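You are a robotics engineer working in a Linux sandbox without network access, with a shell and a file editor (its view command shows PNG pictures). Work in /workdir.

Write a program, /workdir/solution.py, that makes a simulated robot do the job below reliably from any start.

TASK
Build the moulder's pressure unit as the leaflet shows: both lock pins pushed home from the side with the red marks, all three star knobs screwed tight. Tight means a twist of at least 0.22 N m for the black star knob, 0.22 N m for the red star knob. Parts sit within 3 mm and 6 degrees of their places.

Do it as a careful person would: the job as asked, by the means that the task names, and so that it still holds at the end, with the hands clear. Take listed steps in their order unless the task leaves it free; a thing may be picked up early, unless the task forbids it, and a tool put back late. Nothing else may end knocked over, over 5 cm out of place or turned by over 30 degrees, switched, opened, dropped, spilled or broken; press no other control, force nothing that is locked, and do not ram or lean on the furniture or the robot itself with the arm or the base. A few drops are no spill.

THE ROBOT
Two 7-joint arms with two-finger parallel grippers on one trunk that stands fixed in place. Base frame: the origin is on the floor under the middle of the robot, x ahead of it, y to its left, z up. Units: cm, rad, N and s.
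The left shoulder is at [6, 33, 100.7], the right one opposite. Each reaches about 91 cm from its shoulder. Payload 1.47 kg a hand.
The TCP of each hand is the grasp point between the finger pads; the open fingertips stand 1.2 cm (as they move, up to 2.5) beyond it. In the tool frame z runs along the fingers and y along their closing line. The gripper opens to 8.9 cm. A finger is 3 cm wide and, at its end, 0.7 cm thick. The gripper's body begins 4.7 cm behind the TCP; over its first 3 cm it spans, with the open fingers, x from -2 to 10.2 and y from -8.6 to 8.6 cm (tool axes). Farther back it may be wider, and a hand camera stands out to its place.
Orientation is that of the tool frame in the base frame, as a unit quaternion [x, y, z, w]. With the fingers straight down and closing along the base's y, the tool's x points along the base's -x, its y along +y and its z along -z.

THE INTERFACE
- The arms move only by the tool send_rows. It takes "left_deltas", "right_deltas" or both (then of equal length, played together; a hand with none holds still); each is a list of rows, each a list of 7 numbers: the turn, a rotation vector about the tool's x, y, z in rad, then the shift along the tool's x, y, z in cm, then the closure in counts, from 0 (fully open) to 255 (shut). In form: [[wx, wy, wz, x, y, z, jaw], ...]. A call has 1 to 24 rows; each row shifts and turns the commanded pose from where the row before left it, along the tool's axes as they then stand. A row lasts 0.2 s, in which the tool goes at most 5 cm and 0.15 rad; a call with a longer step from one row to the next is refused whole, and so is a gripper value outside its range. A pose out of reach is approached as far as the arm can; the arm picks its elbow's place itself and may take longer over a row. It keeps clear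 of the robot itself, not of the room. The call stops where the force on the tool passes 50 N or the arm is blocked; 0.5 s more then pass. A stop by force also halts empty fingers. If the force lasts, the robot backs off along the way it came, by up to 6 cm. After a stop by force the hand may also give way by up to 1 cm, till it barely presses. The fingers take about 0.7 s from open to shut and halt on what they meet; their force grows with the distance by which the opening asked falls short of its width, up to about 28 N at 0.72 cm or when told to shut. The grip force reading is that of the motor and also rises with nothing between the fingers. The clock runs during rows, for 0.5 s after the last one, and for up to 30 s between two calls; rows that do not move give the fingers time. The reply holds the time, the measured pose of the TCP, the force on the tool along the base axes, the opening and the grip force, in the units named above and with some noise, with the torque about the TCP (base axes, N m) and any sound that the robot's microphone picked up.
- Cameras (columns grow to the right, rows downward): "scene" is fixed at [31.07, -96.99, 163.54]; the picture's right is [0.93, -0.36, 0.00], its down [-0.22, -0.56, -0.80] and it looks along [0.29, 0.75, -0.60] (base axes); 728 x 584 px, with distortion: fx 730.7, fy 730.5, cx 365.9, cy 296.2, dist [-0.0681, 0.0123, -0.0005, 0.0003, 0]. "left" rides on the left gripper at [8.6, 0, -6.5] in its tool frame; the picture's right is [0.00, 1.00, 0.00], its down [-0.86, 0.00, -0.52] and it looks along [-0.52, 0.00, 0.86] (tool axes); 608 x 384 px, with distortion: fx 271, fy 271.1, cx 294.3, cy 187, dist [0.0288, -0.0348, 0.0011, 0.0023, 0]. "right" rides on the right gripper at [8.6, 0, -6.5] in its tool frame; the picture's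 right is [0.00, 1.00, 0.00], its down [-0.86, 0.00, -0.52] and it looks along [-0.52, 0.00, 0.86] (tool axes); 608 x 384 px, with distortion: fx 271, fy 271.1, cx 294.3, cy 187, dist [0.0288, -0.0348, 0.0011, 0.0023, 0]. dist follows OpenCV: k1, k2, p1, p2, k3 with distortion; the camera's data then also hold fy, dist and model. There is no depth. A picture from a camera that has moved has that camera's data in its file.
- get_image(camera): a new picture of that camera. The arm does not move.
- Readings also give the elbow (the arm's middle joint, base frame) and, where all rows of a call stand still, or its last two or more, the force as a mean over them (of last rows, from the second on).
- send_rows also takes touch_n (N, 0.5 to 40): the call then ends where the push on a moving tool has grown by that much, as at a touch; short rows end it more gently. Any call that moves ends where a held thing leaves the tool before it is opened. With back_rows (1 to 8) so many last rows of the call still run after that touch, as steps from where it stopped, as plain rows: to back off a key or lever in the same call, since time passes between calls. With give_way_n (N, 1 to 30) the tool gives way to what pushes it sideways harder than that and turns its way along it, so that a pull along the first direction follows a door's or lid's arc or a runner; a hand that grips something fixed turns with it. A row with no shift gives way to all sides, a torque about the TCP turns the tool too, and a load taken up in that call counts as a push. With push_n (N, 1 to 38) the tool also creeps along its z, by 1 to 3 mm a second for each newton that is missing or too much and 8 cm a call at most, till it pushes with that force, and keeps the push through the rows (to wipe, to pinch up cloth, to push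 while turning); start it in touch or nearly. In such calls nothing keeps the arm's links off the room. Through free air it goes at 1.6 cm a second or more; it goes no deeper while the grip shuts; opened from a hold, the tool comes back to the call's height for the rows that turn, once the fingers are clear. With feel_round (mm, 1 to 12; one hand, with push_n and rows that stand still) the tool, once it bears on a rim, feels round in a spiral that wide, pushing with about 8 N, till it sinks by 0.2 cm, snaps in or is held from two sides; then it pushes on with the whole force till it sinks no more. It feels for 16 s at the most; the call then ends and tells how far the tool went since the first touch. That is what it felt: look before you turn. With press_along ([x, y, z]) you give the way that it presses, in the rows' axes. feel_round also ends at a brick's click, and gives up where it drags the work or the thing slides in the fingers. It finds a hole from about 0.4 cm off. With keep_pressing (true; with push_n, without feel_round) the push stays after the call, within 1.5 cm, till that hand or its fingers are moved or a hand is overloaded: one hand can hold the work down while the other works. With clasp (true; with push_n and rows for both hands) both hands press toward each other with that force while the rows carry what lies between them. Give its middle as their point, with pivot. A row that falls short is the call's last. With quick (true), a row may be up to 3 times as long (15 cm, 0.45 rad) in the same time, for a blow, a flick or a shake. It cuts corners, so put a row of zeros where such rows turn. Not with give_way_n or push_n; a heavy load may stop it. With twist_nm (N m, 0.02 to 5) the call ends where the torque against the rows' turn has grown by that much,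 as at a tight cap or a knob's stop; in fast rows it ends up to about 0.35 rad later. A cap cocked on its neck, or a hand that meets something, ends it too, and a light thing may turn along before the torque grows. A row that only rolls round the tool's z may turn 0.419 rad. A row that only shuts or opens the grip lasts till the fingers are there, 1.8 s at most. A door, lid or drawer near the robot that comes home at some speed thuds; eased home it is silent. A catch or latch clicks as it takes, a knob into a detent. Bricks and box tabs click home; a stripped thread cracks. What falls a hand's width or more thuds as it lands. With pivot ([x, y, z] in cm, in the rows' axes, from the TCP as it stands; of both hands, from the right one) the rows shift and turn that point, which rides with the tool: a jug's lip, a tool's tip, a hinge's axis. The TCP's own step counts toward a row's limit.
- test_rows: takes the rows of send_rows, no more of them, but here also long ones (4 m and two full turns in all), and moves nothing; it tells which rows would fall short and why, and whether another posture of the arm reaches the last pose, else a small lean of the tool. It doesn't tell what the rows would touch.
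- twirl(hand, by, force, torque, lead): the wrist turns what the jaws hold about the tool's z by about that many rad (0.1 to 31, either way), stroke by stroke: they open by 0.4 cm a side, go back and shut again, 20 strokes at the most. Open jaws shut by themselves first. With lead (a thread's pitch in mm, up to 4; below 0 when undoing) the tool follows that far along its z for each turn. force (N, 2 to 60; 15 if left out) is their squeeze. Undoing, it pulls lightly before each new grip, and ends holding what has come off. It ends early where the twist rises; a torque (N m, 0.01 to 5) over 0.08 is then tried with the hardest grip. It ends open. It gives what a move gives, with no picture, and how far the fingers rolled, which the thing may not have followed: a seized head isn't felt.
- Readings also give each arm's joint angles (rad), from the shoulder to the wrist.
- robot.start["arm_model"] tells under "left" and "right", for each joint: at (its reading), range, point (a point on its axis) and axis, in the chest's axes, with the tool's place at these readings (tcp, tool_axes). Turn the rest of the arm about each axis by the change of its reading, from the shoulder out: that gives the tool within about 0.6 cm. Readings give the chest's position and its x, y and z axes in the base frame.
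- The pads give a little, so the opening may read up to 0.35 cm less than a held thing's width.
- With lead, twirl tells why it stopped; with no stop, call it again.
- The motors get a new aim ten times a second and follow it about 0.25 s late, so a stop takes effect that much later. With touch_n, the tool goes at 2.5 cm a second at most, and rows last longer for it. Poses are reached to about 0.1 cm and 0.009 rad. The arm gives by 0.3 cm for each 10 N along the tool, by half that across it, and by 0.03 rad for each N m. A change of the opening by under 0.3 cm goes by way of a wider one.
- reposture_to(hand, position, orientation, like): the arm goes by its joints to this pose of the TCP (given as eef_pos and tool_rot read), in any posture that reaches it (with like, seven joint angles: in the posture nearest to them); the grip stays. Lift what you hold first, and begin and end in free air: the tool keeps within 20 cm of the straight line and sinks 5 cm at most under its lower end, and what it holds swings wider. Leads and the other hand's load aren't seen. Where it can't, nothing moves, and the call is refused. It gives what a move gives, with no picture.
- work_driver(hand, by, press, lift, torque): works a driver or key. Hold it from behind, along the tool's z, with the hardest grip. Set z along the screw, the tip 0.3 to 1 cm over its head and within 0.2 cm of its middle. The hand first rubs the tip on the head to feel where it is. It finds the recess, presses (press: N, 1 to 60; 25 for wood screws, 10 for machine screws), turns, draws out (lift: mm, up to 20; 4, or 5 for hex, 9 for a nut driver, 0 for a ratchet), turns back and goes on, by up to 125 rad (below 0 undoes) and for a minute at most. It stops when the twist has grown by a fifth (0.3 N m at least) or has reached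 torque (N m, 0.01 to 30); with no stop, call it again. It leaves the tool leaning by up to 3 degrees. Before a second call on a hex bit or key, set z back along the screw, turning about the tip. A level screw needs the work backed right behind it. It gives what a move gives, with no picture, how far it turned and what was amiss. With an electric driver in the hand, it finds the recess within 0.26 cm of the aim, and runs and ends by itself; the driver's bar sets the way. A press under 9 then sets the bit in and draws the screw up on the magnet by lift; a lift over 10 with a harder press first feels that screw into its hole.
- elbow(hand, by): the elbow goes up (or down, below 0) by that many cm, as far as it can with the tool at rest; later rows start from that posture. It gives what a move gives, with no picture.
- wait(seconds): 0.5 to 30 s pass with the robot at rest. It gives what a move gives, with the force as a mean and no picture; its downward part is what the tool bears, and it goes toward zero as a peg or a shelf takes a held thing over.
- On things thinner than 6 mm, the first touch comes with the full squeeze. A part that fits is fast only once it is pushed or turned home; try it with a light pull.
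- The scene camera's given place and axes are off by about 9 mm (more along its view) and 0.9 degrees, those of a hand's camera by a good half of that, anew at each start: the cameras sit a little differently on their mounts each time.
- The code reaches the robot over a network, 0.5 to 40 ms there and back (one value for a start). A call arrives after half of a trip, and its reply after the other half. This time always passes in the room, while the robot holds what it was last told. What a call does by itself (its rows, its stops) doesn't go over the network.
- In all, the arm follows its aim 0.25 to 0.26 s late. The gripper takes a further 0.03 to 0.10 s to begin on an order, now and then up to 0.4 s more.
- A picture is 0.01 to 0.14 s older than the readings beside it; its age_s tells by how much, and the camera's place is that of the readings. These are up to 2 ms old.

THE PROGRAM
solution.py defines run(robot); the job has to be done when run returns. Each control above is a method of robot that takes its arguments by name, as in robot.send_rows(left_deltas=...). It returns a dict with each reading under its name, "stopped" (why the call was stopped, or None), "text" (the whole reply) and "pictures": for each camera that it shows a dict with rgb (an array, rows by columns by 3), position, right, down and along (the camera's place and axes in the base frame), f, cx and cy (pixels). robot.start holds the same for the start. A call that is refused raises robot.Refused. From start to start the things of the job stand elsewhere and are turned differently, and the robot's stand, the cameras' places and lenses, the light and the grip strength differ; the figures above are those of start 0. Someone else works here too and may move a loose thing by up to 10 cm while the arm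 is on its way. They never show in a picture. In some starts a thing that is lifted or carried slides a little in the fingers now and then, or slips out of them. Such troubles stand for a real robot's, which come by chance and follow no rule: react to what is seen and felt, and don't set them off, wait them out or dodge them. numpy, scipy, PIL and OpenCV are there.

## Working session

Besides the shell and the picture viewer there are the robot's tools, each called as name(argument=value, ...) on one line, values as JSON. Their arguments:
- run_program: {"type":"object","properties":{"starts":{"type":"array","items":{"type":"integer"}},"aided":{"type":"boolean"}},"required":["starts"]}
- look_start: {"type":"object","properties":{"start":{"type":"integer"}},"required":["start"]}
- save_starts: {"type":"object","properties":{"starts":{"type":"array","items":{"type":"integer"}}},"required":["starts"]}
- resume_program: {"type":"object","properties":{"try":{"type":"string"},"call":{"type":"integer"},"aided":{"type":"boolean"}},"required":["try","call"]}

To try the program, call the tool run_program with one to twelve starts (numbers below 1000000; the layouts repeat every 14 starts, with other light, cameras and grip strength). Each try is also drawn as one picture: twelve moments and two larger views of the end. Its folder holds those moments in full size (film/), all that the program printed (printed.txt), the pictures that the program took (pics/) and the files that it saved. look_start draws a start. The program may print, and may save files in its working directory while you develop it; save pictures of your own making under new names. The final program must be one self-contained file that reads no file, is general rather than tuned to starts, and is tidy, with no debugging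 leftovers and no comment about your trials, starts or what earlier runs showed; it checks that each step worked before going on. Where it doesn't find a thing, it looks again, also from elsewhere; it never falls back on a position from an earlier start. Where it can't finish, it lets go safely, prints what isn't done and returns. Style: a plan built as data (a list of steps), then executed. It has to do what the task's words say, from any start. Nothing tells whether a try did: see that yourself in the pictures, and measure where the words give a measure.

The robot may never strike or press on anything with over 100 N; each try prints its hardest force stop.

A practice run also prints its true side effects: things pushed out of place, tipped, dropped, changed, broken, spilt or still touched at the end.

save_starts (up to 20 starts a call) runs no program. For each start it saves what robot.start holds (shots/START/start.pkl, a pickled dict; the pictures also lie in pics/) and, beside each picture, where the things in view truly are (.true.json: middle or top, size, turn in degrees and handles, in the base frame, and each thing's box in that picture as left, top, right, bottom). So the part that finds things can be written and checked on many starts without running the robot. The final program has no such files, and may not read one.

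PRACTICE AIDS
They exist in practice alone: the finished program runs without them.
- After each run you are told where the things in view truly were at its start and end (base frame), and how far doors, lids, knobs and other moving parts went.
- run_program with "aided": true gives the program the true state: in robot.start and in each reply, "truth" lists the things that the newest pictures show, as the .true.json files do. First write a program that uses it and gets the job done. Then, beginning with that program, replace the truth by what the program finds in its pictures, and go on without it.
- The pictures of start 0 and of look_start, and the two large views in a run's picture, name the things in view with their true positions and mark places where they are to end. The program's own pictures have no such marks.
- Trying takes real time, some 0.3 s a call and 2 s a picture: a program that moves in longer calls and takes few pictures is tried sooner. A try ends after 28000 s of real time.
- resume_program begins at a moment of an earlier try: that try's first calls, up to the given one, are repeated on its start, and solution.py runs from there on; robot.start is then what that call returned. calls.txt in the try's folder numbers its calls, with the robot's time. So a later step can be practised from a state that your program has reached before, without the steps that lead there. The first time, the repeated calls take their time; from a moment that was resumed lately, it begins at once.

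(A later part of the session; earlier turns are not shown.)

```bash
cd /workdir; cat src/f_scene.py
```

```text
# ---------------------------------------------------------------- the things on the table

TABLE_AREA = np.array([[48.0, 100.0], [-52.0, 72.0]])
LIKELY, SURE = 0.3, 0.65

# How far a part may be from its seat: turns (degrees) about and shifts (cm) along its own axes.
PLAY = {BED: ([0, 0, 0.3], [0.1, 0.1, 0.05]), PLATE: ([0, 0, 0.4], [0.06, 0.15, 0.02]), BAR: ([0, 0, 0.2], [0.05, 0.05, 0.02]),
        UPRIGHT: ([0.2, 0.2, 0.5], [0.03, 0.03, 0]), PIN: ([0, 0, 0], [0.02, 0.02, 0.15]), GUIDE: ([0, 0, 0.2], [0.03, 0.03, 0])}


class Hunt:
    """A random search for the poses of a thing that best suit some views: lying in its usual ways, or (for a share
    of the tries) tumbled anyhow onto what is under it."""
    CELL = 0.4

    def __init__(self, scene, kind, sights, area, tumbled=0.6):
        self.kind, self.sights, self.tumbled, self.corner = kind, sights, tumbled, area[:, 0]
        self.random, self.hull = np.random.default_rng(0), spread_out(kind.skin, 60)
        grid = np.stack(np.meshgrid(*[np.arange(*limits, self.CELL) for limits in area], indexing="ij"), -1)
        spots = grid.reshape(-1, 2)
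        layers = [[body for body in scene.bodies if body.pose_in()[2, 3] < top] for top in (BOARD_TOP + SHOULDER, np.inf)]
        self.grounds = np.array([scene.ground(spots, filter(None, [scene.board, *bodies])).reshape(grid.shape[:2]) for bodies in layers])
        self.grounds = ndimage.minimum_filter(self.grounds, (1, 2, 2))
        self.core = kind.shape.centres[0]
        seeds = np.column_stack([np.tile(spots, (4, 1)), np.tile(self.grounds.ravel(), 2)])
        seeds[:, 2] += np.repeat([0.2, 1.0], len(seeds) // 2) * self.random.uniform(0.3, 1 + 0.6 * min(kind.shape.radius, 5), len(seeds))
        odds = sights.mean(seeds, lambda view: view.likeness(kind.colour)) ** 3
        self.seeds = seeds[odds > 0.03]
        self.odds = odds[odds > 0.03] * (0.02 + sights.mean(self.seeds, sights.clutter) * (kind.shape.halves[0, :2].min() < 2))

    def clearance(self, poses):
        """How high each pose is above the nearer of the two grounds: without the bar's storey, and with it."""
        points = apply_each(poses, self.hull)
        cells = np.clip(np.rint((points[..., :2] - self.corner) / self.CELL).astype(int), 0, np.array(self.grounds.shape[1:]) - 1)
        low, high = (points[..., 2] - self.grounds[:, cells[..., 0], cells[..., 1]]).min(2)
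        return np.where(np.abs(high) < np.abs(low), high, low)

    def sown(self, count):
        """Random poses on the ground at spots of the right colour, and which of them may tumble."""
        free = self.random.random(count) < self.tumbled
        lays = np.array([rest[0][:3, :3] for rest in self.kind.rests])[self.random.integers(len(self.kind.rests), size=count)]
        leans = self.random.normal(size=(count, 3)) * (free * self.random.choice([0.1, 0.4, 1.5], count))[:, None]
        poses = np.tile(np.eye(4), (count, 1, 1))
        poses[:, :3, :3] = rotation(np.outer(self.random.uniform(0, 2 * np.pi, count), Z)) @ rotation(leans) @ lays
        poses[:, :3, 3] = self.random.choice(self.seeds, count, p=self.odds / self.odds.sum()) - poses[:, :3, :3] @ self.core
        poses[:, 2, 3] -= self.clearance(poses)
        return poses, free

    def varied(self, poses, free, size):
        """The poses, each shifted and turned a little at random."""
        steps = size * self.random.normal(size=(len(poses), 6)) * (self.random.random((len(poses), 6)) < 0.6)
        steps[~free] *= [0, 0, 1, 1, 1, 0]
        middles, poses = poses[:, :3] @ np.r_[self.core, 1], poses.copy()
        poses[:, :3, :3] = rotation(1.3 * steps[:, :3] / self.kind.shape.radius) @ poses[:, :3, :3]
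        poses[:, :3, 3] = middles + steps[:, 3:] - poses[:, :3, :3] @ self.core
        clearance = self.clearance(poses)
        poses[:, 2, 3] += np.where(free, clearance.clip(-0.15, 0.4), 0) - clearance
        return poses

    def leads(self):
        """Spot by spot, the best poses found."""
        if not len(self.seeds):
            return
        poses, free = self.sown(40000)
        keep = np.argsort(-self.sights.colours(self.kind, poses, 8))[:8000]
        poses, free = poses[keep], free[keep]
        for blur, count, size in ((4, 300, 0.5), (4, 150, 0.4), (3, 100, 0.3), (2, 60, 0.2), (1.5, 40, 0.12), (1, 40, 0)):
            merit = self.sights.colours(self.kind, poses) * (0.1 + self.sights.edges(self.kind, poses, blur)) * np.where(free, 0.92, 1)
            order = np.argsort(-merit)
            niches = np.column_stack([poses[:, :3] @ np.r_[self.core, 1] / 1.5, 1.4 * poses[:, :3, 2], free])[order]
            keep = order[np.sort(np.unique(np.rint(niches), axis=0, return_index=True)[1])[:count]]
            poses, free, merit = poses[keep], free[keep], merit[keep]
            if size:
                brood = np.tile(np.arange(len(poses)), 3000 // count)
                poses, free = np.vstack([poses, self.varied(poses[brood], free[brood], size)]), np.r_[free, free[brood]]
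        while len(poses):
            here = np.linalg.norm((poses - poses[0])[:, :2] @ np.r_[self.core, 1], axis=1) < 1 + 0.5 * self.kind.shape.radius
            yield poses[here & (merit > 0.7 * merit[0])][:6]
            poses, merit = poses[~here], merit[~here]


class Scene:
    """Where everything is believed to be."""

    def __init__(self):
        self.board = None
        self.bodies = []

    def one(self, kind):
        return self.board if kind is BOARD else next(body for body in self.bodies if body.kind is kind)

    def loose(self, kind):
        return [body for body in self.bodies if body.kind is kind and body.parent is None]

    def locate(self, seat):
        """The pose in which a part is let go at a seat, and the way into it, in the room."""
        host = self.one(seat.host).pose_in()
        return host @ seat.let_go, host[:3, :3] @ seat.way

    def distance(self, points, skip=None):
        """How far points are from the table and what is on it; exact up to a few centimetres."""
        flat = points.reshape(-1, 3)
        nearest = flat[:, 2] - TABLE_TOP
        low = np.flatnonzero(nearest < 19)
        for body in filter(None, [self.board, *self.bodies]):
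            if body is not skip and not isinstance(body.parent, Arm):
                shape, local = body.kind.shape, apply(inverse(body.pose_in()), flat[low])
                near = ((local > shape.low - 5) & (local < shape.high + 5)).all(1)
                nearest[low[near]] = np.minimum(nearest[low[near]], shape.distance(local[near]))
        return nearest.reshape(points.shape[:-1])

    def behind_board(self, points):
        """How deep points are in the space where the leaflet leans."""
        x, y, z = np.moveaxis(points if self.board is None else apply(inverse(self.board.local), points), -1, 0)
        return np.zeros_like(x) if self.board is None else np.maximum(0, np.minimum(y - 17.5 - 0.47 * (z + 1), 28 - np.abs(x)))

    def ground(self, spots, bodies=()):
        """The height of the table, the board or the bodies at each spot (x, y)."""
        points = np.column_stack([spots, np.full(len(spots), TABLE_TOP)])
        if self.board is None:
            return np.full(len(spots), BOARD_TOP)
        on_board = (np.abs(apply(inverse(self.board.local), points)[:, :2]) < BOARD.shape.high[:2]).all(1)
        heights = np.where(on_board, BOARD_TOP, TABLE_TOP)
        for body in bodies:
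            T, shape = body.pose_in(), body.kind.shape
            eye = T[:3, 3] + 1000 * Z
            near, back = passing(shape, T, eye, unit(points - eye)), inverse(T)
            if len(near):
                entry = shape.entry(apply(back, eye), apply(back, points[near])).min(0)
                heights[near] = np.maximum(heights[near], eye[2] + entry * (TABLE_TOP - eye[2]))
        return heights

    def resting_slack(self, body):
        """Slack for a thing at rest; it may lean unless it lies in one of its usual ways on level ground."""
        under = self.ground(apply(body.local, body.kind.skin)[:, :2], [b for b in self.bodies if b is not body])
        level = np.ptp(under) < 0.3 and min(angle_between(body.local[2, :3], rest[0][2, :3]) for rest in body.kind.rests) < 3
        about = pose(apply(body.local, body.kind.shape.middle))
        return body.slack([0.7 if level else 5.0] * 2 + [6.0], [0.4, 0.4, 0.06 if level else 0.5], about)

    def best_of(self, kind, starts, sights):
        """The body that fits the views best from any of these poses, and its rating."""
        rivals = [Body(kind, T @ turn(Z, spin)) for T in starts for spin in kind.spins]
        views = closest_views(sights.views, apply(starts[0], kind.shape.middle))
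        for most, jump, reaches, keep in ((2, 5 + int(kind.shape.radius), (3,), 3), (4, 4, (3, 2, 1.5, 1.5), 1)):
            ratings = {}
            for body in rivals:
                fit(views[:most], [body], {body: self.resting_slack(body)}, self.bodies, (jump,), reaches)
                ratings[body] = edge_support(views[:most], [body], self.bodies)[0] * np.sqrt(sights.colours(kind, body.local[None])[0])
            rivals = sorted(rivals, key=ratings.get, reverse=True)[:keep]
        return rivals[0], ratings[rivals[0]]

    def search(self, kind, views, area=TABLE_AREA, expected=(), favour=0.1, rounds=1):
        """The likeliest thing of a kind in the views, other than the known bodies, and its rating. The expected
        poses are tried first, and with some favour."""
        sights, best = Sights(views, self.bodies), (None, 0.0)

        def leads():
            for T in expected:
                yield [T], favour, [body for body in self.bodies if body.kind is kind]
            hunt = Hunt(self, kind, sights, area)
            for _ in range(rounds):
                for starts in itertools.islice(hunt.leads(), 4):
                    yield starts, 0.0, self.bodies

        for starts, bonus, others in leads():
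            body, rating = self.best_of(kind, starts, sights)
            if rating + bonus > best[1] and not any(overlap(body, other) for other in others):
                best = body, rating + bonus
            if best[1] > SURE:
                break
        return best

    def find_board(self, views):
        spots = np.stack(np.meshgrid(*[np.arange(*limits, 0.5) for limits in TABLE_AREA], [BOARD_TOP]), -1)[:, :, 0]
        blue = Sights(views, ()).mean(spots.reshape(-1, 3), lambda view: view.likeness("blue"))
        blue = ndimage.binary_opening(blue.reshape(spots.shape[:2]) > 0.5, iterations=2)
        if blue.sum() < 2000:
            raise Trouble("the board is not in sight")
        centre, size, yaw = cv2.minAreaRect(spots[blue][:, :2].astype(np.float32))
        yaw = (yaw + 90 * (size[0] < size[1])) % 180 - 180
        self.board = Body(BOARD, shift(*centre, BOARD_TOP) @ turn(Z, yaw))
        fit(views, [self.board], {self.board: self.board.slack([0, 0, 2], [1, 1, 0])}, self.bodies, (12,), (5, 3, 2, 2))

    def find_pad(self, views):
        """Roughly where the bed's pad is."""
        starts = next(Hunt(self, PAD, Sights(views, ()), TABLE_AREA, tumbled=0).leads(), None)
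        if starts is None:
            raise Trouble("the bed is not in sight")
        return Body(PAD, starts[0])

    def calibrate(self, views, pad):
        """Find how the cameras sit on the hands, and the bed, from views of the bed."""
        views = [view for view in views if np.linalg.norm(view.camera[:3, 3] - pad.local[:3, 3]) < 42]

        def mounts():
            return {view.arm.camera: view.arm.camera.slack([0.7] * 3, [0.6] * 3) for view in views}

        fit(views, [pad], {**mounts(), pad: pad.slack([0, 0, 3], [1, 1, 0])}, reaches=(20, 14, 8, 5, 3))
        beds = pad.local @ PAD.alike
        bed = Body(BED, beds[Sights(views, ()).colours(BED, beds).argmax()])
        fit(views, [bed], {**mounts(), bed: bed.slack([0, 0, 3], [1, 1, 0.02])}, reaches=(3, 2, 1.5, 1.5, 1.5))
        if min(edge_support([view for view in views if view.arm.camera is camera], [bed], ())[0] for camera in mounts()) < 0.45:
            raise Trouble("the views of the bed do not agree")
        return bed

    def add_parts(self, views):
        for kind in PARTS:
            for number in range(kind.count):
                body, rating = self.search(kind, views, expected=[self.board.local @ T for T in kind.holders[number:number + 1]])
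                if rating > LIKELY:
                    self.bodies.append(body)

    def unit(self):
        return [body for body in self.bodies if body.rides_on(self.one(BED))]

    def track_unit(self, view, cm=0.3, degrees=1.0):
        """Fit the bed and the parts on it to a view; returns how well the view bears them out."""
        bed, members = self.one(BED), self.unit()
        fit([view], members, {bed: bed.slack([0, 0, degrees], [cm, cm, 0.02])}, self.bodies, (int(20 * cm), 4), (2,))
        slacks = {body: body.slack(*PLAY[body.kind], body.pose_in()) for body in members if body.kind in PLAY}
        fit([view], members, slacks, self.bodies, reaches=(2, 1.5, 1.5))
        return edge_support([view], members, self.bodies)[0]

    def find_unit(self, views):
        """Find the bed, with the parts on it, round where it was."""
        bed, steps = self.one(BED), np.arange(-12, 12.1, 0.6)
        top, before = next((body for body in self.unit() if body.kind is PLATE), Body(PAD, FLAT)), bed.local
        poses = np.array([shift(x, y) for x, y in itertools.product(steps, steps)])[:, None] @ before
        poses = (poses @ np.array([turn(Z, yaw) for yaw in range(-24, 25, 4)])).reshape(-1, 4, 4)
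        sights = Sights(views, [body for body in self.bodies if not body.rides_on(bed)])
        bed.local = poses[sights.colours(top.kind, poses @ top.local).argmax()]
        for view in views:
            self.track_unit(view, 0.8, 3.0)
        if edge_support(views, self.unit(), self.bodies)[0] < 0.45:
            bed.local = before
            raise Trouble("the unit is nowhere to be seen")

    def showing(self, part, eye):
        """The share of a part that other things leave to be seen from a point."""
        points = apply(part.pose_in(), part.kind.skin)
        hidden = np.zeros(len(points), bool)
        for body in self.bodies:
            if body is not part:
                back = inverse(body.pose_in())
                hidden |= body.kind.shape.hides(apply(back, eye), apply(back, points))
        return 1 - hidden.mean()

    def track(self, view, part, about, trials):
        """Fit a part to a view, from each of some (start, degrees, cm, handicap) with that slack about a frame;
        returns how well the view bears out the best of them."""
        found = []
        for (start, degrees, cm, handicap), spin in itertools.product(trials, part.kind.spins):
            part.local = start @ turn(Z, spin)
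            slack = joined(part.slack(degrees, cm, about), part.slack([0, 0, 8 * part.kind.round], [0, 0, 0], part.pose_in()))
            fit([view], [part], {part: slack}, self.bodies, (int(3 + 30 * max(cm)), 4), (3, 2, 1.5, 1.5))
            support = edge_support([view], [part], self.bodies)[0]
            found.append((support - handicap, support, part.local))
        _, support, part.local = max(found, key=lambda trial: trial[0])
        return support

    def track_held(self, view, part, doubtful=False):
        """Fit a part in the hand, where it was or where it may have slid or swung. A picture tells little of its
        distance."""
        sight = apply(part.pose_in(view), part.kind.shape.middle) - view.camera[:3, 3]
        pinch = shift(z=tip_reach(view.arm.opening) - 0.6)
        about, before = frame(apply(view.tool @ pinch, (0, 0, 0)), sight, view.tool[:3, 1]), part.local
        down = -view.tool[2, :3] * [1, 0, 1]
        trials = [(before, [0.7, 0.7, 0.7], [0.12, 0.06, 0.05], 0), (before, [4, 7, 4], [0.6, 0.1, 0.15], 0.08)]
        trials += [(moved(before, slide * down), [1, 2, 1], [0.15, 0.06, 0.1], 0.05) for slide in (0.3, 0.6)]
        support = self.track(view, part, about, trials)
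        if doubtful or support < 0.45:
            along = before[:3, np.argmax(part.kind.shape.high)]
            slides = [0.8 * down, *np.outer(np.arange(-2, 3) * part.kind.shape.radius / 4, along)]
            starts = [moved(pinch @ turn(Y, swing) @ inverse(pinch) @ before, slide) for swing in range(-60, 61, 15) for slide in slides]
            trials = [(start, [3, 7, 3], [0.6, 0.1, 0.4], 0.12) for start in starts]
            support = self.track(view, part, about, [(part.local, [0.3] * 3, [0.03] * 3, 0), *trials])
        return support

    def track_placed(self, view, part):
        """Fit a part that has been let go, where it should be or nearby."""
        trials = [(part.local, [1, 1, 1], [0.1, 0.1, 0.1], 0), (part.local, [5, 5, 3], [0.5, 0.5, 0.5], 0.08)]
        return self.track(view, part, pose(apply(part.pose_in(), part.kind.shape.middle)), trials)


def overlap(a, b):
    """Whether two bodies are deep in each other."""
    return b.kind.shape.distance(apply(inverse(b.pose_in()) @ a.pose_in(), np.vstack([a.kind.skin, a.kind.shape.centres]))).min() < -0.23


def closest_views(views, point):
    showing = [view for view in views if view.project(point[None], 10)[2][0] and view.meet(point[None], ())[0] > 1]
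    return sorted(showing, key=lambda view: np.linalg.norm(view.camera[:3, 3] - point))
```

```bash
cd /workdir; cat src/g_planner.py
```

```text
# ---------------------------------------------------------------- choosing grips and paths

RELEASE_GAP, STAND_OFF = 1.0, 6.0
HANDY, LEAST_ROOM = 2.5, 0.35
COST = operator.attrgetter("cost")
STROKE = 5.2


@dataclass
class Grips:
    """Ways to hold a part across one width: tool poses in the part's frame, and what speaks against each.
    The fingers come to the part opened by gap."""
    width: float
    poses: np.ndarray
    costs: np.ndarray
    gap: float = 1.8


def grips(width, closing, centres, depths, alongs=(0,), rolls=(0,), spins=(0,), cost=0.0):
    """All leans of the fingers round some points of a part; deep, centred and square grips cost least."""
    poses, costs = [], []
    for spin, centre, roll, tilt, depth, along in itertools.product(spins, centres, rolls, range(-180, 180, 10), depths, alongs):
        lean = turn(Z, spin) @ frame(centre, -Z, closing) @ turn(X, roll) @ turn(Y, tilt)
        poses.append(lean @ shift(along, 0, depth - tip_reach(width)))
        costs.append(cost + 0.5 * (1 - depth / depths[0]) + 0.4 * along ** 2 + abs(roll) / 15 + 0.1 * np.hypot(*centre[:2]))
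    return Grips(width, np.array(poses), np.array(costs))


def bar_grips(offsets, most_strain):
    """The bar may lie at the edge of reach, so the fingers may be rolled round it and bite with their corners.
    It swings unless they bear on enough of it, near its middle."""
    poses, costs = [], []
    for x, roll, tilt, bite in itertools.product(offsets, range(-21, 22, 3), range(-50, 51, 10), (1.4, 1.0, 0.85, 0.7, 0.6, 0.5)):
        (sin_roll, sin_tilt), (cos_roll, cos_tilt) = np.abs(np.sin(np.radians([roll, tilt]))), np.cos(np.radians([roll, tilt]))
        strain = (abs(x) + 0.5) * max(sin_tilt * cos_tilt / bite, 1 / 3)
        if strain < most_strain:
            sink = (bite - 0.5 + 1.65 * sin_roll) / cos_roll - 1.5 * sin_tilt
            lean = frame((x, 0, 0.5), -Z, Y) @ turn(X, roll) @ shift(np.clip(tilt / 25, -1, 1), 0, sink) @ turn(Y, tilt)
            poses.append(lean @ shift(z=-tip_reach(3.3)))
            costs.append(2 / bite - 2.4 + 1.2 * strain + abs(roll) / 30)
    return Grips(3.3, np.array(poses), np.array(costs), 1.1)


@functools.cache
def grips_for(kind):
    aside = (0, -0.7, 0.7, -1.1, 1.1)
    if kind is UPRIGHT:
        return [grips(width, closing, [(0, 0, 6.0)], (1.3, 0.6), aside[:3]) for width, closing in ((1.8, X), (2.6, Y))]
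    if kind is PIN:
        return [grips(1.4, Y, [(0, 0, 0.6)], (0.9, 0.6, 0.35), aside)]
    if kind is GUIDE:
        return [grips(1.6, X, [(0, y, 1.6) for y in (0, -2, 2, -3, 3, -4, 4)], (1.2, 0.7, 0.3), rolls=(0, -10, 10))]
    if kind is PLATE:
        return [grips(2.37, Y, [(0, 0, 3.0)], (0.9, 0.5, 0.2), aside[:3], spins=range(0, 180, 15))]
    if kind is SLEEVE:
        return [grips(1.8, Y, [(0, 0, 1.5)], (1.0, 0.6, 0.3), aside)]
    if kind is BAR:
        return [bar_grips((0, -1, 1, -2, 2), 1.3)]
    if kind is WASHER:
        return [grips(2.6, Y, [(0, 0, 0.25)], (0.6, 0.35, 0.15, 0.03), aside)]
    return [grips(4.15, Y, [(0, 0, 2.0)], (1.2, 0.7, 0.4), (0, -0.5, 0.5)),
            grips(2.0, Y, [(0, 0, 0.6)], (0.7, 0.4), aside[1:], cost=0.5)]


@functools.cache
def pushes():
    """Tool poses, in a pin's frame, in which the shut fingers touch its head from behind."""
    fingers, head = finger_shape(0.1), PIN.skin[PIN.skin[:, 2] < PIN_HEAD]
    poses, costs = [], []
    for tilt, depth in itertools.product((*range(-150, -80, 10), *range(90, 160, 10)), (0.6, 0.3, 0.0, -0.4)):
        T = shift(x=-np.sign(tilt) * depth, z=-10) @ frame((0, 0, 0), -Z, Y) @ turn(Y, tilt) @ shift(z=-tip_reach(0))
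        back = inverse(T)
        entry = min(fingers.entry(apply(back, point), apply(back, point - Z)[None]).min() for point in head)
        if np.isfinite(entry):
            poses.append(shift(z=entry) @ T)
            costs.append(0.4 * (0.6 - depth) + (abs(tilt) - 90) / 60)
    return Grips(0.1, np.array(poses), np.array(costs))


@functools.cache
def hand_points(opening, corners_only=False):
    """Points on the hand, and the room that each should keep: the more, the farther from the fingertips, and most
    before the lens."""
    shapes = (finger_shape(opening), 0.6), (housing_shape(), 1.2)
    signs = np.array([[1, 1, 1], [1, -1, 1], [-1, 1, 1], [-1, -1, 1]])
    points = np.vstack([(s.centres[~s.round, None] + s.halves[~s.round, None] * signs).reshape(-1, 3) if corners_only
                        else s.skin(spacing) for s, spacing in shapes])
    wanted = np.interp(-points[:, 2], [-1, 0, 4.7, 12, 24], [0.45, 0.5, 1.2, 1.5, 3.0])
    return np.vstack([points, apply(CAMERA, 0.5 * Z)]), np.append(wanted, 6.0)


def backed(tool, distance):
    return tool @ shift(z=-distance)


def cheapest(rough, exact, most=200):
    """The cost and result of the best choice; exact(index) gives both, and a cost no lower than the rough one."""
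    best = np.inf, None
    for index in np.argsort(rough)[:most]:
        if rough[index] >= best[0]:
            break
        best = min(best, exact(index), key=lambda choice: choice[0])
    return best


@dataclass
class Carry:
    """How an arm takes a part (grip: the tool in the part's frame) and how its tool stands when the part is home."""
    cost: float
    arm: Arm
    part: Body
    grips: Grips
    grip: np.ndarray
    goal: np.ndarray


@dataclass
class Leg:
    """A carry on a part's way, to its own seat or to a stopover; with no stop, the part is dragged."""
    cost: float
    stop: Seat
    carry: Carry


class Planner:
    def __init__(self, scene):
        self.scene = scene

    def room(self, tools, opening, skip=None, load=None, extra=0.0):
        """The least room round the hand and its load at the tool poses, as a share of what they should keep."""
        points, wanted = hand_points(round(opening, 1))
        if load is not None:
            points = np.vstack([points, apply(load.local, load.kind.skin)])
            wanted = np.pad(wanted, (0, len(load.kind.skin)), constant_values=0.1)
        return (self.scene.distance(apply_each(np.reshape(tools, (-1, 4, 4)), points), skip) / (wanted + extra)).min()

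    def awkwardness(self, arm, tools, width, gap):
        """What speaks against each tool pose: its lean, the arm's stretch, and things near the hand."""
        flat = tools.reshape(-1, 4, 4)
        lift, roll = np.degrees(np.arcsin(flat[:, 2, :2].clip(-1, 1))).T
        spare = arm.spare_reach(flat)
        wrist = angle_between(np.cross(Z, flat[:, :3, 1]), (flat[:, :3, 3] - arm.shoulder) * [1, 1, 0])
        costs = ((lift - 20) / 35) ** 2 + (roll / 25) ** 2 + (np.maximum(4 - spare, 0) / 4) ** 2 + (wrist / 160) ** 4
        possible = np.flatnonzero((flat[:, 2, 2] < -0.3) & (spare > 0.5) & (np.abs(roll) < 40))
        points, wanted = hand_points(round(width + gap, 1), True)
        points = apply_each(flat[possible], points + (tip_reach(width) - tip_reach(width + gap)) * Z)
        room = (self.scene.distance(points) / wanted).min(1)
        result = np.full(len(flat), np.inf)
        result[possible] = costs[possible] + np.where(room < LEAST_ROOM, np.inf, np.maximum(0, 1 - room))
        result[possible] += 0.15 * self.scene.behind_board(points).max(1)
        return result.reshape(tools.shape[:-2])

    def best_pose(self, arm, tools, rough, width, gap, path, part=None, most=6):
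        """The cost and index of the best tool pose that the arm reaches, and can come to or leave along a path of
        shifts with the fingers at width, and along its z with the fingers opened by gap."""
        def exact(index):
            tool = tools[index]
            holding = [moved(tool, offset) for offset in (np.zeros(3), *path)]
            leaving = [backed(tool, share * STAND_OFF) for share in (0, 0.25, 0.6, 1)]
            room = self.room(leaving, width + gap)
            works = room > LEAST_ROOM and self.room(holding, width, part) > 0 and arm.solve([tool, holding[-1], leaving[-1]])[1].all()
            return rough[index] + 0.6 * max(0, 0.9 - room) if works else np.inf, index

        return cheapest(rough, exact, most)

    def seat_poses(self, seat):
        """The poses in which a part is let go at a seat, and shifts back from there along its way."""
        place, way = self.scene.locate(seat)
        return place @ seat.kind.alike, [-share * (seat.depth + 1 - seat.short) * way for share in (0.5, 1)]

    def carry(self, arms, part, seat):
        """The best way to bring a part to a seat in one grip, or None."""
        (homes, path), lift, found = self.seat_poses(seat), [2 * Z], []
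        for arm, choices in itertools.product(arms, grips_for(part.kind)):
            picks, places = part.pose_in() @ part.kind.alike @ choices.poses[:, None], homes @ choices.poses[:, None]
            pick_costs = self.awkwardness(arm, picks, choices.width, choices.gap)
            usable = np.isfinite(pick_costs).any(1)
            place_costs = np.full(places.shape[:2], np.inf)
            place_costs[usable] = self.awkwardness(arm, places[usable], choices.width, RELEASE_GAP)

            def exact(g):
                place_cost, j = self.best_pose(arm, places[g], place_costs[g], choices.width, RELEASE_GAP, path)
                if j is not None:
                    pick_cost, i = self.best_pose(arm, picks[g], pick_costs[g], choices.width, choices.gap, lift, part)
                    if i is not None:
                        cost = choices.costs[g] + pick_cost + place_cost
                        return cost, Carry(cost, arm, part, choices, part.kind.alike[i] @ choices.poses[g], places[g, j])
                return np.inf, None

            found.append(cheapest(choices.costs + pick_costs.min(1) + place_costs.min(1), exact))
        return min(found, key=lambda choice: choice[0])[1]

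    def goal(self, arm, seat):
        """The best tool pose in which the part in the hand is at a seat, or None."""
        homes, path = self.seat_poses(seat)
        tools = homes @ inverse(arm.held.local)
        rough = self.awkwardness(arm, tools, arm.held_width, RELEASE_GAP)
        index = self.best_pose(arm, tools, rough, arm.held_width, RELEASE_GAP, path)[1]
        return None if index is None else tools[index]

    def push(self, arms, pin, seat):
        """The best way to push a pin home with shut fingers, or None."""
        home, way = pin.parent.pose_in() @ seat.home, self.scene.locate(seat)[1]
        choices, found = pushes(), []
        path = [-back * way for back in (1.5, seat.short + 1.5)]
        tools = (home @ PIN.alike @ choices.poses[:, None]).reshape(-1, 4, 4)
        self.scene.bodies.remove(pin)
        for arm in arms:
            rough = self.awkwardness(arm, tools, choices.width, 0) + np.repeat(choices.costs, len(PIN.alike))
            cost, index = self.best_pose(arm, tools, rough, choices.width, 0, path, most=48)
            if index is not None:
                found.append(Carry(cost, arm, pin, choices, inverse(home) @ tools[index], tools[index]))
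        self.scene.bodies.append(pin)
        return min(found, key=COST, default=None)

    def over_knob(self, arms, centre):
        """The arm and tool pose, as upright as can be, from which a knob's star can be turned far."""
        for tilt in range(0, 19, 3):
            tools = [backed(leaning(centre, arm.bearing(centre), tilt), tip_reach(4.15) - 1.0) for arm in arms]
            spare = [arm.spare_reach(np.array([tool, backed(tool, STAND_OFF)])).min() for arm, tool in zip(arms, tools)]
            if max(spare) > 0.7:
                return arms[np.argmax(spare)], tools[np.argmax(spare)] @ turn(Z, -np.degrees(STROKE / 2))
        raise Trouble("the knob is out of reach")

    def free_seats(self, arms, part):
        """Seats on the board with room for the part and a hand: a list for each way of lying and spot, the handiest first."""
        kind, board = part.kind, self.scene.board.local
        skins = {body: apply(inverse(board) @ body.pose_in(), body.kind.skin) for body in self.scene.bodies if body is not part}
        things = KDTree(np.vstack([*skins.values(), BOARD.skin[BOARD.skin[:, 2] > 0]])[:, :2])
        spots = np.stack(np.meshgrid(np.arange(-36, 37, 2.0), np.arange(-12, 13, 2.0), [0]), -1).reshape(-1, 3)
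        places, by_bed = apply(board, spots), KDTree(skins[self.scene.one(BED)]).query(spots)[0]
        stretch = np.abs([np.linalg.norm((places - arm.shoulder)[:, :2], axis=1) - 62 for arm in arms])
        rough = 0.2 * stretch.min(0) + 0.1 * stretch.max(0) + np.maximum(0, 9 - by_bed) + 0.05 * np.linalg.norm(places - part.pose_in()[:3, 3], axis=1)
        for rest in kind.rests:
            lays = np.array([turn(Z, yaw) @ kind.lying(rest) for yaw in range(0, rest[2], 45)])
            outlines = spots[:, None, None, :2] + apply_each(lays, spread_out(kind.skin, 40))[..., :2]
            free = things.query(outlines)[0].min(2)
            costs = rough[:, None] + np.where(free > 1, 3 * np.maximum(0, 4 - free), np.inf)
            for _ in range(4):
                best = costs.min(1).argmin()
                yield [Seat(kind, BOARD, moved(lay, spots[best]), 0, lean=lean)
                       for lay in lays[costs[best] < costs[best].min() + 5] for lean in kind.leans]
                costs[np.linalg.norm(spots - spots[best], axis=1) < 8] = np.inf

    def onward_cost(self, arms, part, lay, seat):
        """What the carry to a seat would cost if the part lay otherwise."""
        lay, part.local = part.local, lay
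        carry = self.carry(arms, part, seat)
        part.local = lay
        return carry.cost if carry else np.inf

    def drags(self, arms, bar, seat):
        """Legs that draw the bar lengthwise by its leading end, to where its middle is easier to hold."""
        ends, top = bar_grips((-11.5, -10, 10, 11.5), 9), BAR.skin[BAR.skin[:, 2] > 0.9]
        tools = (bar.local @ BAR.alike @ ends.poses[:, None]).reshape(-1, 4, 4)
        for arm, slide in itertools.product(arms, (-16, -12, -8, 8, 12, 16)):
            offset = slide * bar.local[:3, 0] * [1, 1, 0]
            if self.scene.distance(apply(bar.local, top) + offset, bar).min() > 0.9:
                rough = self.awkwardness(arm, tools, ends.width, ends.gap) + np.repeat(ends.costs, len(BAR.alike))
                rough[(tools - bar.local)[:, :3, 3] @ offset < 0] = np.inf
                cost, index = self.best_pose(arm, tools, rough, ends.width, ends.gap, [offset / 2, offset], bar, 48)
                if index is not None:
                    onward = self.onward_cost(arms, bar, moved(bar.local, offset - 0.3 * Z), seat)
                    carry = Carry(cost, arm, bar, ends, inverse(bar.local) @ tools[index], moved(tools[index], offset))
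                    yield Leg(onward + 0.2 * cost - 1.5, None, carry)

    def stopovers(self, arms, part, seat):
        """Legs that carry a part to a free spot, to be taken anew from there; the handiest first."""
        for stops in self.free_seats(arms, part):
            carries = {stop: carry for stop in stops if (carry := self.carry(arms, part, stop))}
            for stop, carry in sorted(carries.items(), key=lambda item: item[1].cost):
                yield Leg(max(self.onward_cost(arms, part, self.scene.board.local @ stop.home, seat), carry.cost - 1), stop, carry)

    def next_leg(self, arms, parts, seat):
        """The best next leg for one of the parts on its way to a seat."""
        direct = min(filter(None, (self.carry(arms, part, seat) for part in parts)), key=COST, default=None)
        part, best = (direct.part, Leg(direct.cost - 1.5, seat, direct)) if direct else (parts[0], Leg(np.inf, None, None))
        if best.cost > HANDY and part.kind is BAR:
            best = min([best, *self.drags(arms, part, seat)], key=COST)
        detours = itertools.islice(self.stopovers(arms, part, seat), 16)
        while best.cost > HANDY + 0.5 * (best.stop is not seat) and (leg := next(detours, None)):
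            best = min(best, leg, key=COST) if best.carry else leg
        if best.carry is None:
            raise Trouble(f"there is no way to take the {part.kind.name}")
        return best

    def raised(self, arm, tool, rise, like=None):
        """A reachable pose so far above the tool, drawn back as far as is needed; and its joint angles."""
        inward = unit((arm.shoulder - tool[:3, 3]) * [1, 1, 0])
        tools = np.array([moved(tool, rise * Z + back * inward) for back in np.linspace(0, 0.8 * rise, 7)])
        joints, reached = arm.solve(tools, like)
        depth = self.scene.behind_board(apply_each(tools, hand_points(FULL_OPENING, True)[0])).max(1)
        index = np.argmin(np.where(reached, depth + 0.01 * np.arange(7), np.inf))
        return (tools[index], joints[index]) if reached.any() else None

    def route(self, arm, target):
        """A pose to rise to, and a pose with its joint angles to swing to from there, above the target."""
        rises = (0, 3, 6, 10, 14, 19)
        starts = [self.raised(arm, arm.aim, rise, arm.joints) for rise in rises]
        ends = [self.raised(arm, target, rise) for rise in rises]
        floor = BOARD_TOP + (3.0 if arm.held else 7.0)
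        for a, b in sorted(itertools.product(range(len(rises)), repeat=2), key=sum):
            if starts[a] and ends[b]:
                path = arm.forward(np.linspace(starts[a][1], ends[b][1], 30))[0]
                low = apply_each(path, hand_points(round(arm.opening, 1), True)[0])[..., 2].min()
                if low > floor and all(self.room(part, arm.opening, load=arm.held, extra=1.8) > 1 for part in (path[[0, -1]], path)):
                    return starts[a][0], *ends[b]
        raise Trouble(f"the {arm.side} arm has no free path")

    def viewpoints(self, arm, point):
        """Tool poses from which the camera sees a point from different sides."""
        found = []
        for bearing, tilt in ((0, 12), (-65, 35), (65, 35), (0, 52), (-35, 48), (35, 48)):
            lean = leaning((0, 0, 0), arm.bearing(point) + bearing, tilt)
            camera = lean @ CAMERA
            tools = np.array([moved(lean, point - distance * camera[:3, 2] - camera[:3, 3]) for distance in (27, 29, 32)])
            found += [tool for tool in tools[arm.solve(tools)[1]] if self.room(tool, FULL_OPENING, extra=2.0) > 1][:1]
        return found
```

```bash
cd /workdir; cat src/h_job.py
```

```text
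# ---------------------------------------------------------------- the work

SURVEY_Y = {"left": (42, 14), "right": (-30, -6)}
SNUG, TIGHT = 0.12, 0.32
KNOB_OPEN, KNOB_LIGHT = 5.4, 3.95
TRIES = 5
PECKS = [(0, 0), (0, 0), *(radius * heading(angle)[:2] for radius in (0.15, 0.3) for angle in (0, 180, 60, 240, 120, 300))]


class Job:
    def __init__(self, robot):
        link = Link(robot)
        self.arms = [Arm(link, side) for side in ("left", "right")]
        self.scene = Scene()
        self.planner = Planner(self.scene)
        self.seated, self.last_seen = {}, {}

    # Getting about

    def nearest_first(self, point):
        return sorted(self.arms, key=lambda arm: np.linalg.norm(arm.shoulder - point))

    def go(self, arm, target):
        distance, angle = gap(arm.aim, target)
        if np.linalg.norm((target - arm.aim)[:2, 3]) > 2.5 or distance > 6 or angle > 15:
            top, over, joints = self.planner.route(arm, target)
            if gap(arm.aim, top)[0] > 0.1:
                arm.move(top, pace=1.5)
            arm.swing(over, joints)
        if max(gap(arm.aim, target)) > 0.02 and arm.creep(target, pace=1.0):
            raise Trouble(f"the {arm.side} hand met something on its way")

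    def park(self, arm):
        if gap(arm.aim, arm.rest)[0] > 3:
            self.go(arm, arm.rest)

    def travel(self, arm, target):
        for other in self.arms:
            if other is not arm:
                self.park(other)
        self.go(arm, target)

    # Looking

    def view_from(self, arm, tool):
        self.travel(arm, tool)
        return arm.look()

    def survey(self, arm):
        """Views of the arm's half of the table."""
        outer, inner = SURVEY_Y[arm.side]
        arm.set_opening(FULL_OPENING)
        for x, y, tilt in ((57, outer, 35), (57, inner, 35), (68, inner, 45), (68, outer, 45)):
            lean = leaning((0, 0, 0), 0, tilt)
            yield self.view_from(arm, moved(lean, (x, y, 107) - (lean @ CAMERA)[:3, 3]))

    def views_of(self, arm, point, count):
        """Views of a point from different sides."""
        for tool in self.planner.viewpoints(arm, point)[:count]:
            yield self.view_from(arm, tool)

    def take_stock(self):
        """Find the bed, how the cameras sit, the board and the parts."""
        scene, overview, close, pad = self.scene, [], [], None
        scene.bodies.clear()
        for arm in self.arms:
            arm.camera.local = CAMERA
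            overview += self.survey(arm)
            pad = pad or scene.find_pad(overview)
            close += self.views_of(arm, pad.local[:3, 3] + BED_TOP * Z, 4)
        scene.bodies.append(scene.calibrate(overview + close, pad))
        scene.find_board(overview)
        scene.add_parts(overview)

    def lose(self, part):
        self.scene.bodies.remove(part)
        self.seated = {seat: other for seat, other in self.seated.items() if other is not part}
        self.last_seen[part.kind] = part.pose_in()

    def look_for(self, seat):
        """Find a missing part: round where it was last seen, then all over the table. It may be in its seat."""
        kind, host = seat.kind, self.scene.one(seat.host)
        last = self.last_seen.get(kind, host.pose_in())
        spot = np.r_[last[:2, 3], BOARD_TOP + 1]
        arms = self.nearest_first(spot)
        arms[0].set_opening(FULL_OPENING)
        expected = [host.pose_in() @ seat.drawn_out(out) for out in np.arange(0, seat.depth, 0.8)]
        expected += [self.scene.board.local @ T for T in kind.holders]
        views, found, rating = [], None, 0
        for more in (self.views_of(arms[0], spot, 3), *map(self.survey, arms)):
            views += more
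            found, rating = self.scene.search(kind, views, expected=expected, favour=0)
            if rating > SURE:
                break
        if rating < LIKELY:
            raise Trouble(f"a {kind.name} is nowhere to be seen")
        self.scene.bodies.append(found)
        out = seat.standing_out(inverse(host.pose_in()) @ found.local)
        if out is not None and out < seat.stays + SEATED:
            self.seated[seat] = found
            found.attach(host)

    def refind(self, part, view):
        """Fit a lying part to a close view; it may have been moved."""
        self.lose(part)
        area = part.local[:2, 3:] + np.array([-14, 14])
        found, rating = self.scene.search(part.kind, [view], area, [part.local])
        if rating < LIKELY:
            raise Trouble(f"the {part.kind.name} is not where it was")
        part.local = found.local
        self.scene.bodies.append(part)

    def sight_unit(self, arm):
        view = arm.look()
        if self.scene.track_unit(view) < 0.3:
            self.scene.find_unit(list(self.views_of(arm, self.scene.one(BED).local[:3, 3], 3)))
            raise Trouble("the unit had to be found anew")
        return view

    def inspect(self, arm, seat, out):
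        """Measure from pictures how far the part in a seat, thought to stand out by so much, does so."""
        part, measured = self.seated[seat], None
        part.local = expected = part.kind.nearest_like(seat.drawn_out(out), part.local)
        point = apply(part.pose_in(), part.kind.shape.centres[0])
        others = sorted(self.planner.viewpoints(arm, point), key=lambda tool: -self.scene.showing(part, (tool @ CAMERA)[:3, 3]))
        here = [arm.aim] if gap(arm.aim, part.pose_in())[0] < 18 else []
        for tool in here + others[:3]:
            self.travel(arm, tool)
            view = self.sight_unit(arm)
            part.local = expected
            found = seat.standing_out(part.local) if self.scene.track_placed(view, part) > 0.4 else None
            part.local = expected = part.kind.nearest_like(expected, part.local)
            measured = measured if found is None else found
            if found is not None and abs(found - out) < SEATED:
                self.scene.track_unit(view)
                return found
        if measured is None:
            self.lose(part)
            raise Trouble(f"the {part.kind.name} is not seen in its place")
        part.local = moved(expected, (out - measured) * seat.way)
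        return measured

    # Handling

    def pick(self, carry):
        """Take hold of a part; returns False if it turns out to lie otherwise than planned."""
        arm, part, kind, planned = carry.arm, carry.part, carry.part.kind, carry.part.local
        arm.set_opening(carry.grips.width + carry.grips.gap)
        self.refind(part, self.view_from(arm, backed(planned @ carry.grip, STAND_OFF)))
        distance, angle = kind.misfit(part.local, planned)
        if distance > 0.6 or angle > 8:
            return False
        target = kind.nearest_like(part.local, planned) @ carry.grip
        arm.creep(backed(target, 3), pace=1.0) or arm.creep(backed(target, 2), target)
        if gap(arm.tool, target)[0] > 0.35:
            raise Trouble(f"the fingers met something by the {kind.name}")
        arm.set_opening(0)
        if abs(arm.opening - carry.grips.width) > 0.4:
            raise Trouble(f"the fingers missed the {kind.name}")
        slid = (inverse(arm.tool) @ target)[:3, 3] * [1, 0, 1]
        part.parent, part.local = arm, moved(inverse(target) @ part.local, slid)
        arm.held, arm.held_width = part, arm.opening
        return True

    def check_hold(self, arm):
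        if abs(arm.opening - arm.held_width) > 0.5:
            raise Trouble(f"the {arm.held.kind.name} slipped from the fingers")

    def line_up(self, arm, seat, goal, doubtful):
        """Hold the part before its seat, and correct the goal from pictures till they agree with it."""
        part = arm.held
        for _ in range(5):
            ready = moved(goal, -(seat.depth - seat.short + 1.2) * self.scene.locate(seat)[1])
            above = self.view_from(arm, (self.planner.raised(arm, ready, 4) or [ready])[0])
            self.go(arm, ready)
            self.check_hold(arm)
            view = arm.look() if seat.host is BOARD else self.sight_unit(arm)
            self.scene.track_held(view.against(above), part, doubtful)
            home = part.kind.nearest_like(self.scene.locate(seat)[0], goal @ part.local)
            distance, angle = gap(goal @ part.local, home)
            goal = home @ inverse(part.local)
            if distance < 0.3 and angle < 2:
                return goal
            if distance > 1 or angle > 6:
                goal = self.planner.goal(arm, seat)
            if goal is None:
                break
        raise Trouble(f"the {part.kind.name} cannot be lined up as it is held")

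    def press_in(self, arm, seat, goal):
        """Bring the part in by touch; returns whether it went in, and draws it back if not."""
        way, depth = self.scene.locate(seat)[1], seat.depth - seat.short
        beyond = 0.0 if seat.short else 0.4

        def left():
            return (goal - arm.tool)[:3, 3] @ way

        if not arm.creep(moved(goal, -(depth + 0.5) * way), touch=4):
            arm.creep(moved(goal, -(depth + 0.2) * way), moved(goal, beyond * way), pace=0.25, touch=4)
        if seat.host is not BOARD and left() > 0.2:
            arm.creep(moved(arm.tool, 0.6 * way), pace=0.1, touch=8)
            if 0.2 < left() < depth - 0.5:
                arm.creep(moved(arm.tool, (left() + beyond) * way), pace=0.2, touch=10)
        self.check_hold(arm)
        if seat.host is BOARD or left() < 0.3:
            return True
        arm.move(moved(arm.tool, (left() - depth - 1.2) * way), pace=0.5)
        return False

    def release(self, arm):
        part, arm.held = arm.held, None
        part.attach(None)
        arm.set_opening(arm.held_width + RELEASE_GAP)
        arm.move(backed(arm.aim, 1.5), backed(arm.aim, STAND_OFF), pace=1.5)
        return part

    def deliver(self, arm, seat, goal):
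        """Put the part in the hand into a seat and let go."""
        for number, (ahead, aside) in enumerate(PECKS):
            goal = self.line_up(arm, seat, goal, doubtful=number == 3)
            across = frame((0, 0, 0), self.scene.locate(seat)[1], goal[:3, 1])
            if self.press_in(arm, seat, moved(goal, apply(across, (ahead, aside, 0)))):
                part = self.release(arm)
                if seat.lean:
                    part.local = part.kind.nearest_like(self.scene.board.local @ seat.home, part.local)
                return part
        self.set_aside(arm)
        raise Trouble(f"the {seat.kind.name} does not go in")

    def set_aside(self, arm):
        """Lay what the hand holds on a free spot, or else on what is under it."""
        for stop in itertools.chain.from_iterable(self.planner.free_seats([arm], arm.held)):
            goal = self.planner.goal(arm, stop)
            if goal is not None:
                return self.deliver(arm, stop, goal)
        arm.creep(moved(arm.tool, (TABLE_TOP - arm.tool[2, 3]) * Z), touch=4)
        return self.lose(self.release(arm))

    def take_up(self, carry):
        taken = self.pick(carry)
        if taken:
            carry.arm.move(moved(carry.arm.aim, 2 * Z), pace=0.5)
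        return taken

    def drag(self, carry):
        """Draw a part along by one end, and let that end down."""
        arm, offset = carry.arm, (carry.goal - carry.part.local @ carry.grip)[:3, 3]
        if self.pick(carry):
            arm.creep(moved(arm.tool, 0.2 * Z), moved(arm.tool, 0.2 * Z + offset), touch=8)
            arm.creep(moved(arm.tool, -1.3 * Z), pace=0.2, touch=3)
            self.lose(self.release(arm))

    def prepare(self, seat):
        """Have a part lie so that one carry brings it to the seat; returns that carry, or None if it is there."""
        kind, scene = seat.kind, self.scene
        for _ in range(8):
            for arm in self.arms:
                if arm.held:
                    self.set_aside(arm)
            if not scene.loose(kind) or kind in self.last_seen and sum(body.kind is kind for body in scene.bodies) < kind.count:
                self.look_for(seat)
            if seat in self.seated:
                return None
            leg = self.planner.next_leg(self.arms, scene.loose(kind), seat)
            if leg.stop is seat:
                return leg.carry
            if leg.stop is None:
                self.drag(leg.carry)
            elif self.take_up(leg.carry):
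                self.deliver(leg.carry.arm, leg.stop, leg.carry.goal)
        raise Trouble(f"there is no way to bring the {kind.name} to its place")

    def fetch(self, seat):
        """Get a part for the seat into a hand; returns the arm and its goal, or None if a part is there."""
        for arm in self.arms:
            if arm.held and arm.held.kind is seat.kind and (goal := self.planner.goal(arm, seat)) is not None:
                return arm, goal
        for _ in range(4):
            carry = self.prepare(seat)
            if carry is None or self.take_up(carry):
                return carry and (carry.arm, carry.goal)
        raise Trouble(f"the {seat.kind.name} does not lie as it seemed to")

    # The steps

    def fit_part(self, seat):
        fetched = None if seat in self.seated else self.fetch(seat)
        if fetched:
            arm, goal = fetched
            part = self.seated[seat] = self.deliver(arm, seat, goal)
            part.attach(self.scene.one(seat.host))
            if self.inspect(arm, seat, seat.stays) > seat.stays + SEATED and seat.kind is not PIN:
                self.lose(part)
                raise Trouble(f"the {part.kind.name} is stuck on its way")

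    def push_pin(self, seat, push):
        arm, back = push.arm, max(seat.standing_out(self.seated[seat].local) or 0, 0) + 1.0
        arm.set_opening(0)
        self.travel(arm, backed(moved(push.goal, -back * self.scene.locate(seat)[1]), STAND_OFF))
        self.sight_unit(arm)
        goal, way = self.scene.one(BED).local @ seat.home @ push.grip, self.scene.locate(seat)[1]
        if arm.creep(moved(goal, -back * way), pace=1.0):
            raise Trouble("the fingers met something by the pin")
        arm.creep(moved(goal, -0.5 * way), touch=8) or arm.creep(moved(goal, 0.5 * way), pace=0.15, touch=8)
        clear = moved(arm.tool, -way)
        arm.move(clear, backed(clear, STAND_OFF), pace=1.5)

    def lock(self, seat):
        """Put a pin in, and push it with shut fingers till it is seen to be home."""
        self.fit_part(seat)
        pin = self.seated[seat]
        out = seat.standing_out(pin.local)
        if out is None or out < SEATED:
            out = self.inspect(self.nearest_first(pin.pose_in()[:3, 3])[0], seat, 0)
        for _ in range(2):
            if out > SEATED / 2 and (push := self.planner.push(self.arms, pin, seat)):
                self.push_pin(seat, push)
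                out = self.inspect(push.arm, seat, 0)
        if out > SEATED:
            raise Trouble("the pin is not home")

    def run_down(self, arm, start, thread):
        """Turn a knob with light strokes down so much thread, till it is snug."""
        sunk, advance = 0.0, PITCH * STROKE / (2 * np.pi)
        for _ in range(12):
            arm.set_opening(KNOB_LIGHT)
            snug = arm.roll(STROKE, 0.4, advance, twist_nm=SNUG)
            sunk = min(sunk + advance, thread)
            arm.set_opening(KNOB_OPEN)
            arm.roll_back(moved(start, -sunk * Z))
            if snug:
                return

    def tighten(self, arm):
        """Turn a knob in small steps with a hard grip till it resists enough; returns whether it did."""
        free = arm.twist()
        arm.set_opening(0)
        twist = 0.0
        for _ in range(40):
            arm.roll(0.05 if twist > 0.15 else 0.1, 0.03)
            twist = arm.twist() - free
            if twist > TIGHT:
                break
        arm.set_opening(KNOB_OPEN)
        return twist > TIGHT

    def fasten(self, seat):
        """Put a knob on its stud and screw it tight."""
        self.fit_part(seat)
        knob = self.seated[seat]
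        arm, start = self.planner.over_knob(self.arms, apply(knob.pose_in(), 2 * Z))
        arm.set_opening(KNOB_OPEN)
        self.travel(arm, backed(start, STAND_OFF))
        before = knob.pose_in()
        self.sight_unit(arm)
        start = moved(start, (knob.pose_in() - before)[:3, 3])
        if arm.creep(backed(start, 2.5), pace=1.0) or arm.creep(backed(start, 2.0), start):
            raise Trouble("the fingers met something by the knob")
        self.run_down(arm, start, KNOB_THREAD + min(seat.standing_out(knob.local) or 0, 0))
        tight = self.tighten(arm)
        arm.move(backed(arm.aim, STAND_OFF), pace=1.5)
        if self.inspect(arm, seat, -KNOB_THREAD) > SEATED - KNOB_THREAD or not tight:
            raise Trouble(f"the {knob.kind.name} is not tight")

    def recover(self):
        """After trouble: note what has left the fingers, and draw empty hands back."""
        self.arms[0].link.call("wait", seconds=1.0)
        for arm in self.arms:
            if arm.held and abs(arm.opening - arm.held_width) > 0.5:
                self.lose(arm.held)
                arm.held = None
            if not arm.held and self.planner.room(arm.tool, arm.opening, extra=2.0) < 1:
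                arm.set_opening(min(arm.opening + RELEASE_GAP, FULL_OPENING))
                arm.follow(backed(arm.aim, STAND_OFF), pace=1.0)

    def attempt(self, step):
        for number in range(TRIES):
            try:
                if number:
                    self.recover()
                step.action(self, *step.arguments)
                return True
            except Trouble as trouble:
                print(f"{step.name}: {trouble}")
        return False

    def withdraw(self):
        for arm in self.arms:
            try:
                self.recover()
                if arm.held:
                    self.set_aside(arm)
                self.park(arm)
            except Trouble as trouble:
                print(f"The {arm.side} hand is not clear: {trouble}")


# ---------------------------------------------------------------- the plan


@dataclass
class Step:
    name: str
    action: object
    arguments: tuple = ()


def steps(name, action, seats):
    return [Step(name if len(seats) == 1 else f"{name} {number + 1}", action, (seat,)) for number, seat in enumerate(seats)]


ENDS = (SOCKET_X, -SOCKET_X)
STUD_ABOVE_BAR = UPRIGHT_TOP - SHOULDER
PIN_SEATS = [Seat(PIN, BED, shift(x, -SOCKET_FACE - PIN_HEAD, PIN_HEIGHT) @ turn(X, -90), PIN_LENGTH - PIN_HEAD, 1.7, Y) for x in ENDS]
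BAR_SEAT = Seat(BAR, BED, shift(z=BED_TOP + SHOULDER), STUD_ABOVE_BAR)
PLAN = [
    Step("look over the table", Job.take_stock),
    Step("lay the bridge bar ready", Job.prepare, (BAR_SEAT,)),
    *steps("stand upright", Job.fit_part, [Seat(UPRIGHT, BED, shift(x, 0, BED_TOP), SOCKET_TOP - BED_TOP) for x in ENDS]),
    *steps("push in lock pin", Job.lock, PIN_SEATS),
    *steps("put on side guide", Job.fit_part, [Seat(GUIDE, BED, shift(x, 0, BED_TOP), DOWEL_TOP - BED_TOP) for x in (DOWEL_X, -DOWEL_X)]),
    *steps("lay in the pressure plate", Job.fit_part, [Seat(PLATE, BED, shift(z=PLATE_HEIGHT), 0.6)]),
    *steps("put on the gap sleeve", Job.fit_part, [Seat(SLEEVE, PLATE, shift(z=BOSS_TOP), PLATE_TOP - BOSS_TOP)]),
    *steps("put on the bridge bar", Job.fit_part, [BAR_SEAT]),
    *steps("put on washer", Job.fit_part, [Seat(WASHER, BAR, shift(x, 0, BAR_THICKNESS), STUD_ABOVE_BAR - BAR_THICKNESS, 0.5) for x in ENDS]),
    *steps("screw on black star knob", Job.fasten, [Seat(BLACK_KNOB, BAR, shift(x, 0, STUD_ABOVE_BAR - KNOB_LEAD_IN), KNOB_LEAD_IN) for x in ENDS]),
    *steps("screw on the red star knob", Job.fasten, [Seat(RED_KNOB, BAR, shift(z=BAR_THICKNESS + KNOB_THREAD), KNOB_LEAD_IN)]),
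    *steps("check lock pin", Job.lock, PIN_SEATS),
]


def run(robot):
    job = Job(robot)
    for number, step in enumerate(PLAN):
        if not job.attempt(step):
            print("Not done:", "; ".join(later.name for later in PLAN[number:]))
            break
    else:
        print("The pressure unit is built.")
    job.withdraw()
```

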